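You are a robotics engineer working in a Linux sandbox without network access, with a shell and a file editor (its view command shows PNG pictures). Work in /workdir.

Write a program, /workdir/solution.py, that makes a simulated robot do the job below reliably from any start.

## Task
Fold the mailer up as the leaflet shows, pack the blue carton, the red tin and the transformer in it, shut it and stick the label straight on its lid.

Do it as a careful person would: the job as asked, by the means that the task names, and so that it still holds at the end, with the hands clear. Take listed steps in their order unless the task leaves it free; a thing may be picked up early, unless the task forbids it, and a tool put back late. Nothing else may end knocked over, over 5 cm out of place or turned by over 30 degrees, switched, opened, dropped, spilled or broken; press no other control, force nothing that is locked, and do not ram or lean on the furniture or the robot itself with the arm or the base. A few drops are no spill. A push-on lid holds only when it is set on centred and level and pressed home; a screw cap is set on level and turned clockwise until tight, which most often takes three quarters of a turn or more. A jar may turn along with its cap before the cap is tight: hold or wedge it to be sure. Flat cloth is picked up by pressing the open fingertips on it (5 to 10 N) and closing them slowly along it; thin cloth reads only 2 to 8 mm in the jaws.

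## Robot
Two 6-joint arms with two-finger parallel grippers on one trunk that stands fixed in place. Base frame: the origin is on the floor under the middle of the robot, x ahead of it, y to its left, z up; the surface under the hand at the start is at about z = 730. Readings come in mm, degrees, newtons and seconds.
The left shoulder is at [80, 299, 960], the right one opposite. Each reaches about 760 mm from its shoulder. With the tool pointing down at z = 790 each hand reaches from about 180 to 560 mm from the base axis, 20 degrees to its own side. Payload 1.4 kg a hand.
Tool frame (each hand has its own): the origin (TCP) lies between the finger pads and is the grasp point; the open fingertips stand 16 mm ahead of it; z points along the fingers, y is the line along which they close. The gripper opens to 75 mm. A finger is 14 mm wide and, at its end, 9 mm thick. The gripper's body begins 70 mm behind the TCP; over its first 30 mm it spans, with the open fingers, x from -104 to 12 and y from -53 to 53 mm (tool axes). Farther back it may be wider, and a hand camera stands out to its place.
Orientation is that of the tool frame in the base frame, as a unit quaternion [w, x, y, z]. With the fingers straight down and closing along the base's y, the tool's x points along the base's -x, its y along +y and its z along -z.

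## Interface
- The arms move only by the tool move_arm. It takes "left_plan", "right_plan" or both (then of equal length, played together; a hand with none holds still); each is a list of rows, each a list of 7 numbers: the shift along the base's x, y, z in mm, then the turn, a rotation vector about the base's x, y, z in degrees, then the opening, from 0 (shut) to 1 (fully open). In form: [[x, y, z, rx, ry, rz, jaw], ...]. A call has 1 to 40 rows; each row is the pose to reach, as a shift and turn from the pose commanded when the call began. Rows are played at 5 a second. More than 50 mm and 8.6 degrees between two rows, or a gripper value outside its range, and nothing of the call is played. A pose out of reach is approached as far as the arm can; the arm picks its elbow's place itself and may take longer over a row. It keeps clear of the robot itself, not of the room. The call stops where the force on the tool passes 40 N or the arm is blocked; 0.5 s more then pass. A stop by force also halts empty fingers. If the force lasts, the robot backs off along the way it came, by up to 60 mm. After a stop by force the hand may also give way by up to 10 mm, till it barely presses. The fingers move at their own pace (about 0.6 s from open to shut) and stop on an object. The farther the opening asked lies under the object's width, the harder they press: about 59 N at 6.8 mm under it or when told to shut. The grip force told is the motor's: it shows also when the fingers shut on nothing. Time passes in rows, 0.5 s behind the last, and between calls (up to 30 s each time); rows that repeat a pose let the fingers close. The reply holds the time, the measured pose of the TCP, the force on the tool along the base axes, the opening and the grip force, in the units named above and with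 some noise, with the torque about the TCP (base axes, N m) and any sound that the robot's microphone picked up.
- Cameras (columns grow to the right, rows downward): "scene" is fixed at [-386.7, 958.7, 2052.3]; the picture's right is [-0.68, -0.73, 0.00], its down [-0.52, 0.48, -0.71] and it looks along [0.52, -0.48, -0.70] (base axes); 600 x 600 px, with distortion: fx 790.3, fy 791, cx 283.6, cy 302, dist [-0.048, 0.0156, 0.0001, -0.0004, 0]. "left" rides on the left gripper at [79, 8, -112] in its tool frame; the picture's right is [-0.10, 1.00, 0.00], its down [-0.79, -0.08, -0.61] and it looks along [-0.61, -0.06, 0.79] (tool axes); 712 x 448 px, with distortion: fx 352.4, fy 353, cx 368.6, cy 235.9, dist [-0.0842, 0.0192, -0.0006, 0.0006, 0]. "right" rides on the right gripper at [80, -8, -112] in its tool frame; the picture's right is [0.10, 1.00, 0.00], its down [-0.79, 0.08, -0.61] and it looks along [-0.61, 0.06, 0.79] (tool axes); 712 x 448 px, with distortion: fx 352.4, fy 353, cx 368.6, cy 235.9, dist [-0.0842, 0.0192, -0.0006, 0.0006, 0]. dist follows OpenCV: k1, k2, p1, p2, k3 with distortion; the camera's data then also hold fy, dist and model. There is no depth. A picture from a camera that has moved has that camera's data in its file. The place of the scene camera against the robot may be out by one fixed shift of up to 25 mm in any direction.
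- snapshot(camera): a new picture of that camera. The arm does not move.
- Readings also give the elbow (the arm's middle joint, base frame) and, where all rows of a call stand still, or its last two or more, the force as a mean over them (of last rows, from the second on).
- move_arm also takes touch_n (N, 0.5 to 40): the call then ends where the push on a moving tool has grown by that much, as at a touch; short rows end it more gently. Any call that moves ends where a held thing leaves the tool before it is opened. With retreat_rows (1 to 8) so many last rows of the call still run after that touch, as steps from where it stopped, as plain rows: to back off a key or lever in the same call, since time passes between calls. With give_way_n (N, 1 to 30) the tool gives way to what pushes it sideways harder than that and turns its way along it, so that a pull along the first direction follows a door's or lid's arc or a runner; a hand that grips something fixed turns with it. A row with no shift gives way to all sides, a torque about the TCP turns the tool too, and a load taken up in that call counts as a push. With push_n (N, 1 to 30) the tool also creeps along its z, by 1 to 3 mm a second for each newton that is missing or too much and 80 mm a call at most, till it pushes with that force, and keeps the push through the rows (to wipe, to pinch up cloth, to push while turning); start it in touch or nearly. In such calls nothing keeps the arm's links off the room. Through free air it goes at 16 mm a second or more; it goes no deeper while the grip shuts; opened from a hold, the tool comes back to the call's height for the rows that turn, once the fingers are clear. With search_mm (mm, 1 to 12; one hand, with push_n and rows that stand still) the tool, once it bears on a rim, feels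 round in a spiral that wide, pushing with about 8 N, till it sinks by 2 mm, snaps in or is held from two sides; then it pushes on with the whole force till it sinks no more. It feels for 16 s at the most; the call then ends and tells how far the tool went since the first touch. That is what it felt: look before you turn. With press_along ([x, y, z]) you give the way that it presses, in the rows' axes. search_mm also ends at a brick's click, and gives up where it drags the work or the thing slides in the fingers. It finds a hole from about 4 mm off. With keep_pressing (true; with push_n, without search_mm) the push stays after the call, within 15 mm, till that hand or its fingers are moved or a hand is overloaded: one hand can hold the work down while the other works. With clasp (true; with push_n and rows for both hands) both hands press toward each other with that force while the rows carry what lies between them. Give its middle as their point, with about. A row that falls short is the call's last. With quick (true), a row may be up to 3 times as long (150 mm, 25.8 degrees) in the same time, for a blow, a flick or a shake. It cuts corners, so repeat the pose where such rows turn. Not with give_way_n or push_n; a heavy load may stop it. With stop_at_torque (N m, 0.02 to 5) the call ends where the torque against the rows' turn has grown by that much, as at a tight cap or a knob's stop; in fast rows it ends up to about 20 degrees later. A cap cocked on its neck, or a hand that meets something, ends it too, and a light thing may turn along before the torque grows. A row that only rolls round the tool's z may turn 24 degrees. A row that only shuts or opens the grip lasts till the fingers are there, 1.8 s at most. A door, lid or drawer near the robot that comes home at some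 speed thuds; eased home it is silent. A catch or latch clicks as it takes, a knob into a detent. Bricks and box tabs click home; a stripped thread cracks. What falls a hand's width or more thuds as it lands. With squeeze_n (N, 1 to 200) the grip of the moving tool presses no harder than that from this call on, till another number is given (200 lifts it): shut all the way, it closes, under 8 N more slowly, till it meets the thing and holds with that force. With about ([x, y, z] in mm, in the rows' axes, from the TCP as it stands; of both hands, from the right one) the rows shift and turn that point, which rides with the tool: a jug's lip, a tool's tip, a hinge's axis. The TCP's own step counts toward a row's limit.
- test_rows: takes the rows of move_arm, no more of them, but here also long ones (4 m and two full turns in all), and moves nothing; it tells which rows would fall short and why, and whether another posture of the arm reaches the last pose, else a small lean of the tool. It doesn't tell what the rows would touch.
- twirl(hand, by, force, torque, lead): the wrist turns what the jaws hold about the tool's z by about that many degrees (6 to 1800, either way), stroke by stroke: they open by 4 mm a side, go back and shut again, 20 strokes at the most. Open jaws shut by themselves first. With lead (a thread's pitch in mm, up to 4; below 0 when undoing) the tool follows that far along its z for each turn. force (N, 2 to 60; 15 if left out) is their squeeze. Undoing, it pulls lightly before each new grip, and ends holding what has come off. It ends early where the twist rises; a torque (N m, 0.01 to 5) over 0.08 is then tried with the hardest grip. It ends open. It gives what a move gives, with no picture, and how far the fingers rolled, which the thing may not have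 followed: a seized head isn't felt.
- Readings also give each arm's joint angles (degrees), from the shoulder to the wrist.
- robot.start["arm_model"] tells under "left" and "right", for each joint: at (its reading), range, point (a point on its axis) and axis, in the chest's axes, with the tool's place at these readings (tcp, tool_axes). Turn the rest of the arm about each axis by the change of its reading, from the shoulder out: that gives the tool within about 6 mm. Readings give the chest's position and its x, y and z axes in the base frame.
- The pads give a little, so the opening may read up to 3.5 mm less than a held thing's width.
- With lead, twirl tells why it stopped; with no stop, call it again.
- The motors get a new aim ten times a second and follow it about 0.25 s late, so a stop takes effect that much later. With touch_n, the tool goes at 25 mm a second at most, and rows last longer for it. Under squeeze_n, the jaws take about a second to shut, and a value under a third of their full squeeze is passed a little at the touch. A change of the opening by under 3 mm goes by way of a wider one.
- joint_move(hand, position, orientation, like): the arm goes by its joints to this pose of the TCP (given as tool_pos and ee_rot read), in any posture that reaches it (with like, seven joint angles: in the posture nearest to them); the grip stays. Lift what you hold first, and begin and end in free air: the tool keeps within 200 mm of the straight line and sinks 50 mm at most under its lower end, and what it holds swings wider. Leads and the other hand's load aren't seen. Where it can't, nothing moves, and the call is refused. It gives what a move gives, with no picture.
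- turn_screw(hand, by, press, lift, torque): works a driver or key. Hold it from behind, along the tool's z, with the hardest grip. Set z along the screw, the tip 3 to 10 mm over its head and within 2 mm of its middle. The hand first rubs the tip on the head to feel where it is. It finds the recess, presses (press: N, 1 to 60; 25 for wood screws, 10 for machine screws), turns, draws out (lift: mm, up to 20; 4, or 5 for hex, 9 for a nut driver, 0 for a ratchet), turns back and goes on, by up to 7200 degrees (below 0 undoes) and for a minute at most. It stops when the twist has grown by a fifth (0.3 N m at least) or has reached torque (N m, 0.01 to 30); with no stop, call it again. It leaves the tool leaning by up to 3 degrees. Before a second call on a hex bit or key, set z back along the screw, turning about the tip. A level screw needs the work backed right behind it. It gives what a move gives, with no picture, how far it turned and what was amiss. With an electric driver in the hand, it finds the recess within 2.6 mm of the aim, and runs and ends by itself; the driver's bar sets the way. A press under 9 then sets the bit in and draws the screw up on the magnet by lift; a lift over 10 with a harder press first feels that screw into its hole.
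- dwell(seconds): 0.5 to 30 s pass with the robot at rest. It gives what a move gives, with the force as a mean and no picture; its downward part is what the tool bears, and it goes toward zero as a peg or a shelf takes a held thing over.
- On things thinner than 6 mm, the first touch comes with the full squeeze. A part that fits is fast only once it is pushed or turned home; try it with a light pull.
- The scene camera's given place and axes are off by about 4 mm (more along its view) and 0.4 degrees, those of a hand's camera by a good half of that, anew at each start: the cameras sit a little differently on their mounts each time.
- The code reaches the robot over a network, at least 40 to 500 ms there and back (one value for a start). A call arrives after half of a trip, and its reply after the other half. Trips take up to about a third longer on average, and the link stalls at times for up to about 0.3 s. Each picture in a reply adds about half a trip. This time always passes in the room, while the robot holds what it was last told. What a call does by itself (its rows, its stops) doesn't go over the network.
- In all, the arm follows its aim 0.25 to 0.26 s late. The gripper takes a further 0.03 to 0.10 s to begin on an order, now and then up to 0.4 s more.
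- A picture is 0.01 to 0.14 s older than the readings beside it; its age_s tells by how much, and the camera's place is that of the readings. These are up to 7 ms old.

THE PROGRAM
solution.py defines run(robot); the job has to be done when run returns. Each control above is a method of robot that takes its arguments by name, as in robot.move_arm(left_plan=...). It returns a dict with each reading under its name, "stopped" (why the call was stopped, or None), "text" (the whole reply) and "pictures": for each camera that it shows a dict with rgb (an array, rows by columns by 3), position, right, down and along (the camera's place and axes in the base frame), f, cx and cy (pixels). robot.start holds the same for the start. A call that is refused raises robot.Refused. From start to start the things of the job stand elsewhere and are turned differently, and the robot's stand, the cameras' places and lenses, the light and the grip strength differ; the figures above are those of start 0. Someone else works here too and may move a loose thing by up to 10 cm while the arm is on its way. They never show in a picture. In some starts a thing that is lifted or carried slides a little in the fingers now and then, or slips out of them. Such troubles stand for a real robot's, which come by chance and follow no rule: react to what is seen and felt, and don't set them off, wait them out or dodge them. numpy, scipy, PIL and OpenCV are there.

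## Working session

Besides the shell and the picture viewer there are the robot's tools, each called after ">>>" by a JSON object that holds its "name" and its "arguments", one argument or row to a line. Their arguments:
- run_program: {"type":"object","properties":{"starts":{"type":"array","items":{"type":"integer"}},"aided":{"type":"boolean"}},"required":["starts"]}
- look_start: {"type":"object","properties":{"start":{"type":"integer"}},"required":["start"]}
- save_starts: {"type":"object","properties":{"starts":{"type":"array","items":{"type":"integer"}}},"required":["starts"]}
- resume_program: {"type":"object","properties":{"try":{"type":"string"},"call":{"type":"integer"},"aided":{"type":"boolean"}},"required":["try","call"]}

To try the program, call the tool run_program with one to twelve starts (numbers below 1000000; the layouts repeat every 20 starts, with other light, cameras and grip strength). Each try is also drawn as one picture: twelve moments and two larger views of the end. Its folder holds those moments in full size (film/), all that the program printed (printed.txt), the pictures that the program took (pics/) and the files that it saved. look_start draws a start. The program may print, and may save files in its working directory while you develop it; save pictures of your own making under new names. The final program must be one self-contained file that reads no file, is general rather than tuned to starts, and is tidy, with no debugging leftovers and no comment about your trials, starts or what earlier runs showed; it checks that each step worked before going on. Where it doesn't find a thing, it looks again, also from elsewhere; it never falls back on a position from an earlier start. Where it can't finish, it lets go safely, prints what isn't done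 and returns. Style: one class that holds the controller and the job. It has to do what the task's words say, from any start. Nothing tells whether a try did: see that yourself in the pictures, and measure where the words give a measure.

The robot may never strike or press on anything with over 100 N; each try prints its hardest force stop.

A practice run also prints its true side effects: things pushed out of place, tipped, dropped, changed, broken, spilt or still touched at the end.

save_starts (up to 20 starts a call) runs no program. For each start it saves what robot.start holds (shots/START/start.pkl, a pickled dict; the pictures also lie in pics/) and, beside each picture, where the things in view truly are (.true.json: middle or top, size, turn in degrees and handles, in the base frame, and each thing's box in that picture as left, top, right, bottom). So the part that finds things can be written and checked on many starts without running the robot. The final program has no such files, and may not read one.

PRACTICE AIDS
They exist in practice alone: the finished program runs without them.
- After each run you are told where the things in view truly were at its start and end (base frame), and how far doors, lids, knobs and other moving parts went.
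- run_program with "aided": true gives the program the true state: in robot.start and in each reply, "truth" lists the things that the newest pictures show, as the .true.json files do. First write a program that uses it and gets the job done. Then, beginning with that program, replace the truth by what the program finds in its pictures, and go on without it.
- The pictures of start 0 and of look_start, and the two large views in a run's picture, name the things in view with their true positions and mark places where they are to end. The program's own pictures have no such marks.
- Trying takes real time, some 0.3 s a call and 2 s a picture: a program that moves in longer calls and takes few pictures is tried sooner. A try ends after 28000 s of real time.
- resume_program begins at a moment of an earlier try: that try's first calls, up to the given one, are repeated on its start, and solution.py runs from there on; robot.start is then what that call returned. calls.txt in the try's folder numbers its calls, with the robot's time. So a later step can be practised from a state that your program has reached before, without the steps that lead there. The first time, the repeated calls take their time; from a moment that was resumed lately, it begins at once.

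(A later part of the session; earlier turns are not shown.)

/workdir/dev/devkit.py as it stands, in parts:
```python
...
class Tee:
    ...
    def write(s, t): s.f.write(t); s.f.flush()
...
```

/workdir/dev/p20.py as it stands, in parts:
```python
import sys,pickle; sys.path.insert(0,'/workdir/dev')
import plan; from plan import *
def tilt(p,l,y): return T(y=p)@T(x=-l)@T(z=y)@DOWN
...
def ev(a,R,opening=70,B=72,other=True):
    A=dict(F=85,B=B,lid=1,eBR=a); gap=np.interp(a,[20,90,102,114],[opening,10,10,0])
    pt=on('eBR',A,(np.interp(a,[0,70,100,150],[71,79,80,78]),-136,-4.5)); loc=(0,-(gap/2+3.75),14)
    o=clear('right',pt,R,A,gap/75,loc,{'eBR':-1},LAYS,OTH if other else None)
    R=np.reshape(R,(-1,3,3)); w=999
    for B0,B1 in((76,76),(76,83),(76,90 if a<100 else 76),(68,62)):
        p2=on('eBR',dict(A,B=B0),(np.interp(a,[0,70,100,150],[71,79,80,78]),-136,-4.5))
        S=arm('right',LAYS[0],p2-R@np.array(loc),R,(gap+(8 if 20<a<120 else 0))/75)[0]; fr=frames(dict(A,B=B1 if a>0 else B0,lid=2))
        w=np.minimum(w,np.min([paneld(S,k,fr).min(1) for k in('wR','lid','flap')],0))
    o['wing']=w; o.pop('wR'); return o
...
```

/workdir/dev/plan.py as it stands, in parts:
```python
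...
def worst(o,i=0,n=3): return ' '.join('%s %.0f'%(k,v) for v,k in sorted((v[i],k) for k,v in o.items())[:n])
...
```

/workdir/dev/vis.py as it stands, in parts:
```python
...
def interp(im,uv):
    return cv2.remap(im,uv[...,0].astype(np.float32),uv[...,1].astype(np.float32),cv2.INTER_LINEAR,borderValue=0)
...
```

```bash
cd /workdir; cat > dev/p21.py <<'E'
from p20 import *
from multiprocessing import Pool
G=np.array([(p,l,y) for p in range(-44,29,6) for l in range(-72,-40,4) for y in range(48,113,8)]); R=np.array([tilt(*g) for g in G])
def one(a):
    o=ev(a,R,other=a>100); sc=np.min([v+(8 if k=='eBR' else -4 if k=='wing' else 0) for k,v in o.items()],0)
    return '\n'.join(['a=%d'%a]+['   %s wing %.0f | %s'%(G[i],o['wing'][i],worst(o,i,4)) for i in np.argsort(-sc)[:5]])
for t in Pool(2).map(one,(-8,10,32,45,60,75,90,155)): print(t)
E
cd dev; time python3 p21.py
```

```text
a=-8
   [ 16 -60  72] wing 17 | eBR 8 feeder 15 board 16 wing 17
   [ -8 -60  48] wing 21 | eBR 5 board 14 boardf 18 oR 20
   [ -2 -64  48] wing 24 | eBR 7 board 13 feeder 14 boardf 17
   [ -2 -60  56] wing 21 | eBR 6 board 13 boardf 18 oR 21
   [ -2 -60  48] wing 16 | eBR 7 wing 16 boardf 18 feeder 19
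a=10
   [ 10 -60  72] wing 16 | eBR 10 board 15 wing 16 oR 20
   [  4 -60  64] wing 16 | eBR 10 wing 16 board 17 oR 20
   [ 22 -60  80] wing 15 | eBR 12 wing 15 board 17 oR 20
   [ 16 -68  64] wing 16 | board 11 eBR 12 feeder 13 wing 16
   [ 28 -64  80] wing 15 | board 12 eBR 13 feeder 15 wing 15
a=32
   [ 10 -64  64] wing 21 | eBR 15 board 19 wing 21 oR 27
   [-14 -60  48] wing 22 | eBR 12 board 15 wing 22 oR 28
   [ 16 -64  72] wing 19 | eBR 16 board 16 wing 19 oR 27
   [ -8 -60  56] wing 19 | eBR 11 board 16 wing 19 oR 28
   [ -8 -64  48] wing 25 | eBR 14 board 15 wing 25 oR 27
a=45
   [ -8 -64  48] wing 22 | eBR 16 board 16 wing 22 oR 31
   [ -2 -64  56] wing 19 | board 15 eBR 15 wing 19 oR 31
   [ -2 -68  48] wing 19 | board 14 eBR 16 wing 19 oR 30
   [ 10 -64  64] wing 17 | eBR 16 wing 17 board 20 oR 31
   [-14 -60  48] wing 17 | eBR 13 wing 17 board 17 oR 32
a=60
   [ -8 -56 112] wing 36 | eBR 7 board 18 oR 18 tR 21
   [-14 -56 104] wing 36 | eBR 7 board 15 oR 18 boardf 22
   [-14 -52 112] wing 38 | eBR 8 oR 15 tR 19 boardf 20
   [-32 -48  88] wing 39 | eBR 7 oR 15 eFR 16 boardf 19
   [-26 -48  96] wing 39 | eBR 7 oR 16 eFR 18 boardf 20
a=75
   [-20 -56 112] wing 38 | eBR 12 oR 22 eFR 24 boardf 25
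   [-26 -56 104] wing 39 | eBR 12 oR 21 eFR 22 board 22
   [-20 -52 112] wing 38 | eBR 11 oR 23 eFR 23 boardf 27
   [-26 -52 104] wing 39 | eBR 11 eFR 20 oR 22 joint 24
   [-14 -56 112] wing 38 | eBR 11 oR 24 board 26 boardf 28
a=90
   [-20 -56 112] wing 32 | eBR 15 eFR 23 joint 29 oR 31
   [-20 -60 112] wing 35 | eBR 15 board 22 eFR 22 joint 28
   [-14 -56 112] wing 27 | eBR 14 wing 27 eFR 30 board 30
   [-20 -56 104] wing 31 | eBR 13 eFR 25 board 26 joint 31
   [-20 -52 112] wing 30 | eBR 13 eFR 25 wing 30 joint 30
a=155
   [-32 -48  72] wing 14 | arm 11 wing 14 eBR 16 eFR 16
   [-26 -44 112] wing 15 | arm 9 F 10 eFR 11 eBR 15
   [-38 -48  80] wing 19 | eFR 9 arm 10 F 11 eBR 16
   [-32 -48  88] wing 13 | wing 13 arm 14 eFR 14 F 15
   [-32 -48  96] wing 15 | F 9 eFR 11 arm 14 eBR 15
real	0m8.985s
user	0m12.306s
sys	0m2.665s
```

```bash
cd /workdir/dev; cat > p22.py <<'E'
from p20 import *
from multiprocessing import Pool
K=(-8,40,90,150); AN=(-8,5,15,28,40,50,58,66,75,90,114,138,155)
def one(x):
    a,P=x; R=np.array([tilt(*[np.interp(a,K,c_) for c_ in p.T]) for p in P]); o=ev(a,R,other=a>130)
    d=np.array([v+(9 if k=='eBR' else (-3 if a<100 else 6) if k=='wing' else 3 if k in('arm','F','eFR') else 0) for k,v in o.items()])
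    return np.sum(np.exp(-d/3),0)
m=np.array(((20, -60, 68), (2, -60, 60), (-19, -50, 82), (-24, -48, 90)),float); m0=m.copy(); sd=np.ones((4,3))*[7,3,9]; rng=np.random.default_rng(1)
with Pool(2) as pool:
    for it in range(22):
        P=m+sd*rng.standard_normal((200,4,3)); c_=3*np.log(np.sum(pool.map(one,[(a,P) for a in AN]),0))+.002*((P-m0)**2).sum((1,2))
        b=P[np.argsort(c_)[:25]]; sd=.6*sd+.4*np.sqrt(((b-m)**2).mean(0)); m=b.mean(0)
print(np.sort(c_)[:3],np.round(m).astype(int).tolist()); open('/tmp/P','w').write(str(np.round(m).astype(int).tolist()))
E
time python3 p22.py; python3 p20.py "$(cat /tmp/P)"
```

```text
[-0.1 -0.1 -0.1] [[16, -61, 70], [-20, -57, 57], [-31, -47, 93], [-27, -48, 91]]
-8 [ 16. -61.  70.] eBR 8 feeder 13 board 16 boardf 18 wing 19 oR 22
10 [  2.5 -59.5  65.1] eBR 9 board 15 wing 16 oR 21 tR 21 iR 22
20 [ -5.  -58.7  62.4] eBR 9 board 14 wing 16 oR 24 tR 24 iR 26
32 [-14.  -57.7  59.2] eBR 8 board 11 wing 14 oR 28 tR 29 iR 31
45 [-21.1 -56.   60.6] wing 7 eBR 7 board 8 eFR 32 oR 32 tR 34
60 [-24.4 -53.   71.4] eBR 6 board 13 wing 21 eFR 28 oR 30 joint 30
75 [-27.7 -50.   82.2] eBR 8 eFR 22 board 25 joint 28 oR 29 boardf 33
90 [-31. -47.  93.] eBR 11 eFR 15 F 24 joint 27 oR 32 floor 33
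114 [-29.4 -47.4  92.2] eFR 13 eBR 15 F 17 joint 34 wing 34 arm 37
138 [-27.8 -47.8  91.4] eFR 14 eBR 16 F 17 wing 20 arm 21 floor 34
155 [-27. -48.  91.] wing 8 arm 14 eBR 15 eFR 20 F 21 B 25
real	0m57.353s
user	1m40.859s
sys	0m4.609s
```

```bash
cd /workdir/dev; sed -i 's/^K=(-8,40,90,150); AN=.*/K=(-8,45,62,90,150); AN=(-8,5,15,28,40,46,52,58,66,75,90,114,138,155)/; s/^m=np.array.*float); m0/m=np.array(((18, -60, 70), (-8, -62, 55), (-22,-54,75), (-22, -50, 85), (-25, -48, 90)),float); m0/; s/np.ones((4,3))/np.ones((5,3))/; s/(200,4,3)/(200,5,3)/; s/\.002\*/.004*/' p22.py; python3 p22.py; python3 p20.py "$(cat /tmp/P)" "(-8,45,62,90,150)"; python3 - <<'E'
from p20 import *
P=eval(open('/tmp/P').read())
for a in (40,48,52,56,60,66): print(a,worst(ev(a,tilt(*[np.interp(a,(-8,45,62,90,150),c_) for c_ in zip(*P)])),0,4))
E
```

```text
[-2.2 -2.2 -2.2] [[12, -59, 73], [-4, -67, 46], [-26, -52, 75], [-22, -50, 85], [-28, -48, 90]]
-8 [ 12. -59.  73.] eBR 7 board 13 wing 18 boardf 18 feeder 21 oR 22
10 [  6.6 -61.7  63.8] eBR 10 board 16 wing 17 oR 20 tR 20 iR 21
20 [  3.5 -63.2  58.7] eBR 12 board 18 wing 21 oR 23 tR 23 iR 24
32 [ -0.1 -65.   52.6] eBR 15 board 18 wing 21 oR 27 tR 27 iR 29
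45 [ -4. -67.  46.] eBR 15 board 16 wing 19 oR 30 tR 31 iR 33
60 [-23.4 -53.8  71.6] eBR 6 board 12 wing 20 eFR 29 oR 30 joint 31
75 [-24.1 -51.1  79.6] eBR 7 board 24 eFR 25 wing 29 joint 31 oR 32
90 [-22. -50.  85.] eBR 10 wing 24 eFR 25 board 32 joint 35 oR 36
114 [-24.4 -49.2  87. ] eBR 15 eFR 18 F 27 wing 29 board 35 floor 38
138 [-26.8 -48.4  89. ] eFR 15 eBR 16 wing 18 F 20 arm 23 iR 32
155 [-28. -48.  90.] wing 9 arm 14 eBR 15 eFR 19 F 20 B 25
40 eBR 15 board 17 wing 20 oR 29
48 board 12 eBR 15 wing 20 oR 32
52 board 9 wing 10 eBR 12 oR 34
56 wing 6 eBR 9 board 9 oR 35
60 eBR 6 board 12 wing 20 eFR 29
66 eBR 6 board 18 eFR 26 oR 29
```

```bash
cd /workdir/dev; sed -i 's/for B0,B1 in((76,76),(76,83),(76,90 if a<100 else 76),(68,62)):/for B0,B1 in(eval(os.environ["BS"]) if "BS" in os.environ else ((76,76),(76,80),(76,84 if a<100 else 76),(68,68 if a<100 else 62))):/; s/^import sys,pickle/import os,sys,pickle/' p20.py
cat > p23.py <<'E'
from p20 import *
P=eval(sys.argv[1]); K=eval(sys.argv[2]); out=[]
for a in range(20,80,5):
    o=ev(a,tilt(*[np.interp(a,K,c_) for c_ in zip(*P)]),other=False); out.append('%d:%.0f/%.0f/%.0f'%(a,o['wing'][0],o['board'][0],o['eBR'][0]))
print(' '.join(out))
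E
OLD="((20, -60, 68), (2, -60, 60), (-19, -50, 82), (-24, -48, 90))"; for bs in "[(70,76)]" "[(73,79)]" "[(75,81)]"; do BS=$bs python3 p23.py "$OLD" "(-8,40,90,150)"; done
sed -i 's/^K=.*AN=/K=(-8,40,90,150); AN=/; s/^m=np.array.*float); m0/m=np.array(((18, -60, 70), (-10, -60, 60), (-24, -50, 85), (-26, -48, 90)),float); m0/; s/np.ones((5,3))/np.ones((4,3))/; s/(200,5,3)/(200,4,3)/; s/(9 if k==.eBR./(11 if k=="eBR"/; s/(5,15,28,40,46/(5,15,22,28,34,40,46/' p22.py; python3 p22.py;  python3 p20.py "$(cat /tmp/P)"; python3 p23.py "$(cat /tmp/P)" "(-8,40,90,150)"
```

```text
20:21/29/13 25:22/28/13 30:21/27/14 35:18/27/14 40:14/26/14 45:9/24/13 50:7/23/12 55:10/23/11 60:14/23/10 65:20/24/10 70:27/25/9 75:34/26/9
20:20/29/13 25:20/28/13 30:21/27/14 35:20/27/14 40:16/26/14 45:9/24/13 50:5/23/12 55:6/23/11 60:10/23/10 65:13/24/10 70:20/25/9 75:28/26/9
20:19/29/13 25:20/28/13 30:20/27/14 35:20/27/14 40:17/26/14 45:10/24/13 50:4/23/12 55:3/23/11 60:8/23/10 65:9/24/10 70:16/25/9 75:23/26/9
[-3.2 -3.2 -3.2] [[15, -61, 69], [-18, -58, 51], [-27, -47, 87], [-26, -49, 90]]
-8 [ 15. -61.  69.] eBR 8 feeder 13 board 16 boardf 18 wing 19 oR 22
10 [  2.6 -59.9  62.2] eBR 9 board 18 wing 19 oR 20 tR 21 iR 21
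20 [ -4.2 -59.2  58.5] eBR 10 board 18 wing 19 oR 24 tR 24 iR 25
32 [-12.5 -58.5  54. ] eBR 10 board 15 wing 17 oR 28 tR 29 iR 30
45 [-18.9 -56.9  54.6] eBR 9 wing 11 board 12 oR 32 tR 34 boardf 36
60 [-21.6 -53.6  65.4] eBR 7 board 16 wing 22 eFR 34 joint 35 oR 36
75 [-24.3 -50.3  76.2] eBR 7 board 25 eFR 27 joint 32 oR 33 floor 36
90 [-27. -47.  87.] eBR 10 eFR 20 joint 31 F 33 oR 34 floor 35
114 [-26.6 -47.8  88.2] eBR 15 eFR 16 F 23 arm 37 joint 37 wing 37
138 [-26.2 -48.6  89.4] eFR 16 eBR 16 F 21 wing 22 arm 23 iR 32
155 [-26. -49.  90.] wing 10 eBR 15 arm 16 eFR 22 F 23 B 25
20:19/18/10 25:19/17/10 30:18/16/10 35:17/14/10 40:15/13/10 45:11/12/9 50:12/13/9 55:16/14/8 60:22/16/7 65:29/18/7 70:36/21/7 75:40/25/7
```

```bash
cd /workdir; for d in runs/10[467]_start*; do grep -A1 "click" $d/log.txt | grep -v "^--" | sed 's/.*! #[0-9]* //; s/^#[0-9]* //; s/ .*//' | grep ":" | grep -v "sound\|heard" | tr '\n' ' '; echo -n "; "; done; echo; grep -h "click" runs/107_start20/log.txt | head -3; grep -h "latch_side\|seat_side\|curl_side\|click" runs/107_start20/log.txt | cut -c1-170 | tail -18; sed -n 214,228p runs/108_start40/calls.txt | tr '\n' ';'
```

```text
latch_side:11 latch_side:11 ; latch_side:11 latch_side:9 ; latch_side:11 latch_side:11 ; latch_side:11 latch_side:11 ; latch_side:11 latch_side:7 ; latch_side:9 latch_side:7 ; latch_side:11 latch_side:11 ; latch_side:11 latch_side:11 ; latch_side:11 latch_side:11 ; latch_side:11 latch_side:11 ; latch_side:11 ; latch_side:11 latch_side:7 ; latch_side:7 latch_side:11 ; latch_side:11 latch_side:11 ; latch_side:7 latch_side:11 ; latch_side:11 latch_side:9 ; latch_side:11 latch_side:11 ; latch_side:7 ; latch_side:11 latch_side:7 ; latch_side:14 latch_side:11 ; latch_side:11 latch_side:11 ; latch_side:11 latch_side:11 ; latch_side:11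 latch_side:7 ; latch_side:11 latch_side:11 ; latch_side:11 latch_side:11 ; latch_side:11 latch_side:11 ; latch_side:11 latch_side:11 ; latch_side:11 latch_side:7 ; latch_side:11 latch_side:11 ; latch_side:7 latch_side:11 ; ; latch_side:11 latch_side:11 ; latch_side:11 latch_side:11 ; latch_side:11 latch_side:11 ; latch_side:11 latch_side:11 ; latch_side:11 latch_side:9 ; 
   ! #171 heard: click, click
   ! #225 heard: click, click
#184 seat_side:8 r e(2,0,-2) F(0,-0,1) w0.0
#185 seat_side:9 tR=90.5 iR=89.9 r e(4,2,2) F(-2,0,25) w0.0
#186 seat_side:10 oR=89.5 iR=88.8 r e(-0,1,2) F(3,5,0) w0.0
#219 curl_side:2 tL=45.1 iL=11.2 l e(1,2,-0) F(-2,-1,3) w56.7
#220 curl_side:3 oL=90.5 tL=73.2 iL=12.8 l e(1,-2,0) F(-1,2,3) w54.2
#222 latch_side:2 M(377,175,742) y-1 t0 eFL=91.1 tL=98.1 iL=57.6 l e(-1,4,0) F(-2,-0,2) w37.2
#223 latch_side:7 M(380,173,742) y0 t0 eFL=90 eBL=90 tL=69.3 iL=111 l e(-3,8,-3) F(-5,3,18) w12.4
#224 latch_side:9 tL=74.9 iL=105 l e(-3,7,-2) F(-2,1,11) w13.4
   ! #225 heard: click, click
#225 latch_side:11 tL=80.7 iL=99.7 l e(-4,6,-1) F(-2,-1,12) w13.6
#226 latch_side:14 oL=89.6 l e(1,0,1) F(0,1,1) w26.5
#227 latch_side:16 l e(1,-0,1) F(-0,0,-2) w52.3
#235 seat_side:7 l e(1,0,-1) F(1,-0,1) w0.2
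#236 seat_side:8 l e(1,1,-1) F(-1,0,2) w0.2
#237 seat_side:8 l e(2,0,1) F(-2,0,0) w0.2
#238 seat_side:8 l e(-1,1,-0) F(-1,0,1) w0.2
#239 seat_side:9 tL=94.7 iL=85.7 l e(5,0,1) F(-3,0,27) w0.2
#240 seat_side:10 tL=93.6 l e(0,-0,2) F(0,0,-2) w0.2
214 478.1 s dwell;215 478.4 s snapshot;216 480.1 s move_arm;217 481.5 s move_arm;218 484.5 s move_arm;219 487.8 s move_arm;220 490.6 s move_arm;221 492.3 s move_arm;222 493.8 s move_arm;223 495.3 s move_arm;224 497.2 s move_arm;225 499.4 s move_arm;226 501.3 s move_arm;227 506.8 s move_arm;228 507.1 s snapshot;
```

```bash
cd /workdir; ls; wc -l src/*.py; cat dev/mk.sh; cat src/a_head.py
```

```text
__pycache__
dev
pics
runs
shots
solution.py
src
start0
   86 src/a_head.py
  401 src/b_core.py
  403 src/c_vision.py
  523 src/d_fold.py
  280 src/e_pack.py
 1693 total
#!/bin/bash
# mk.sh [experiment files]: builds solution.py from src/ (+ dev wrapper when files are given)
cd /workdir; cat src/[a-e]_*.py > dev/packer.py
if [ $# -gt 0 ]; then cat dev/packer.py dev/wrap.py "$@" > solution.py; else cp dev/packer.py solution.py; fi; python3 -m py_compile solution.py
"""Folds a roll-end mailer, packs three goods in it, shuts it and sticks the label on its lid.

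Lengths are in mm, angles in degrees, forces in N. The mailer's frame has its origin under the middle
of the floor panel, x toward the lid and y to the left. A fold angle is 0 where the card lies flat.
"""
import re
from collections import namedtuple
from functools import partial
from itertools import product

import cv2
import numpy as np
from scipy.optimize import least_squares
from scipy.spatial.transform import Rotation

Waypoint = namedtuple("Waypoint", "pos rot jaw push", defaults=[np.zeros(3)])
Panel = namedtuple("Panel", "parent pivot axis outline")
Part = namedtuple("Part", "colour layer corners")
Good = namedtuple("Good", "parts half_size slot pitches offset")
Grasp = namedtuple("Grasp", "turn pitch width jaw height")

HANDS = ("left", "right")
SIDE = {"left": 1, "right": -1}
OTHER = {"left": "right", "right": "left"}
JOINTS = [0, 1, 3, 4, 5, 6]
STIFFNESS = np.array([290, 300, 320, 16, 15.5, 9])
DOWN = np.diag([-1.0, 1.0, -1.0])
WIDE = 75.0
TIP = 16.0
FINGERTIPS = np.array([[5.3, -39.5, 15.2], [5.3, 39.5, 15.2]])
# Spheres (x, y, z, radius) in the tool's frame: one finger, counted from its pad, and the rest of the hand.
FINGER = np.array([(3, 4, 12, 4), (-3, 4, 12, 4), (1, 6, -6, 6), (-16, 6, -6, 6), (-3, 9, -30, 9), (-40, 9, -32, 9),
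                   (-70, 11, -52, 11), (-90, 16, -56, 9)])
HAND = np.array([*product((-84, -46, -8), (-33, 0, 33), [-86], [25]), (-44, 0, -125, 34), (-44, 0, -166, 34),
                 (50, 0, -112, 12), (88, 0, -127, 20)])
WRIST = np.array([-44, 0, -166])

BOARD_Z = 741.0
CARD = 2.6
NEAREST = 340.0
EAR = [(62, 90), (115.5, 90), (113.5, 120), (99.5, 146), (66, 146), (62, 142)]
WING = [(119, 82), (226.2, 82), (208.1, 131.8), (168, 131.8), (151.3, 122.6), (137.3, 112.6), (128.2, 103.9), (122, 94)]
PANELS = {
    "floor": Panel(None, None, None, [(-59, -93), (59, -93), (59, 93), (-59, 93)]),
    "front": Panel("floor", (-59, 0), (0, 1, 0), [(-117.5, -90), (-59, -90), (-59, 90), (-117.5, 90)]),
    "back": Panel("floor", (59, 0), (0, -1, 0), [(59, -90), (117.5, -90), (117.5, 90), (59, 90)]),
    "lid": Panel("back", (117.5, 0), (0, -1, 0), [(117.5, -82), (232, -82), (232, 82), (117.5, 82)]),
    "flap": Panel("lid", (232, 0), (0, -1, 0), [
        (232, -78), (265, -78), (274, -75), (281, -69), (284, -60), (284, 60), (281, 69), (274, 75), (265, 78), (232, 78)]),
    **{f"{hand} {name}": Panel(parent.format(hand), (0, side * outline[0][1]), (side, 0, 0), np.multiply(outline, [1, side]))
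       for hand, side in SIDE.items() for name, parent, outline in (
           ("front ear", "front", np.multiply(EAR, [-1, 1])),
           ("back ear", "back", EAR),
           ("wing", "lid", WING),
           ("outer", "floor", [(-60.5, 93), (60.5, 93), (60.5, 151.5), (-60.5, 151.5)]),
           ("top", "{} outer", [(-56.7, 151.5), (56.7, 151.5), (56.4, 158.5), (-56.4, 158.5)]),
           ("inner", "{} top", [(-56.4, 158.5), (56.4, 158.5), (53.7, 215.6), (-53.7, 215.6)]))}}

# For each ear: the jaws' opening at first, and the tool's pitch, lean and yaw at -8, 40, 90 and 150 degrees of its sweep.
EAR_SWEEP = {
    "right back ear": (70, ((20, -60, 68), (2, -60, 60), (-19, -50, 82), (-24, -48, 90))),
    "right front ear": (34, ((-16, -48, 86), (-18, -52, 90), (-3, -52, 80), (5, -52, 76))),
    "left back ear": (50, ((12, 21, 84), (15, 27, 86), (-10, 32, 82), (-30, 35, 70))),
    "left front ear": (34, ((-17, 32, 76), (-20, 33, 82), (-10, 35, 86), (1, 36, 87)))}

# Boxes with a margin around the flat mailer: the board, the table, the label feeder and the leaning leaflet.
FURNITURE = [((-500, -400, -50), (290, 400, -3)), ((-500, -400, -50), (600, 400, -12)), ((140, -341, 0), (272, -209, 80)),
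             *(((295 + 0.7 * z, -335, -11), (560, 150, z + 20)) for z in range(0, 241, 30))]
# The bench on the left and what stands on it, with y counted from its edge.
BENCH = [((-500, -2, 83), (330, 500, 128)), ((-500, 21, -50), (330, 500, 90)), ((-400, 54, 0), (310, 500, 150)),
         ((-400, 99, 0), (310, 500, 450))]
SHELF = (-500, -900, 780), (178, 900, 885)

# Each good: its looks, half its size, its place in the mailer, the tool's pitches there, and how far behind its middle it is held.
GOODS = {
    "blue carton": Good([Part("blue", 0, list(product((-28, 28), (-28, 28), (-11, 11)))),
                         Part("grey", 1, list(product((-27, 27), (-27, 11), [11])))], (28, 28, 11), (24, 33), (36, 45), 8),
    "red tin": Good([Part("red", 0, [(25 * np.cos(a), 25 * np.sin(a), z) for a in np.arange(0, 6.28, 0.26) for z in (4, 10)])],
                    (25, 25, 10), (28, -35), (41, 47), 0),
    "transformer": Good([Part("yellow", 0, list(product((-13, 13), (8, 16.5), (-8, 8)))),
                         Part("yellow", 0, list(product((-13, 13), (-16.5, -8), (-8, 8)))),
                         Part("grey", 0, list(product((-22, 22), (-8, 8), (-11, 11))))], (22, 17, 11), (-20, -28), (17, 21), 0)}
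GRIP = np.array([0, 0, 13.0])
LABEL = [Part("white", 0, list(product((-45, 45), (-35, 35), [0])))]
LABEL_AT = (2, -18)
```

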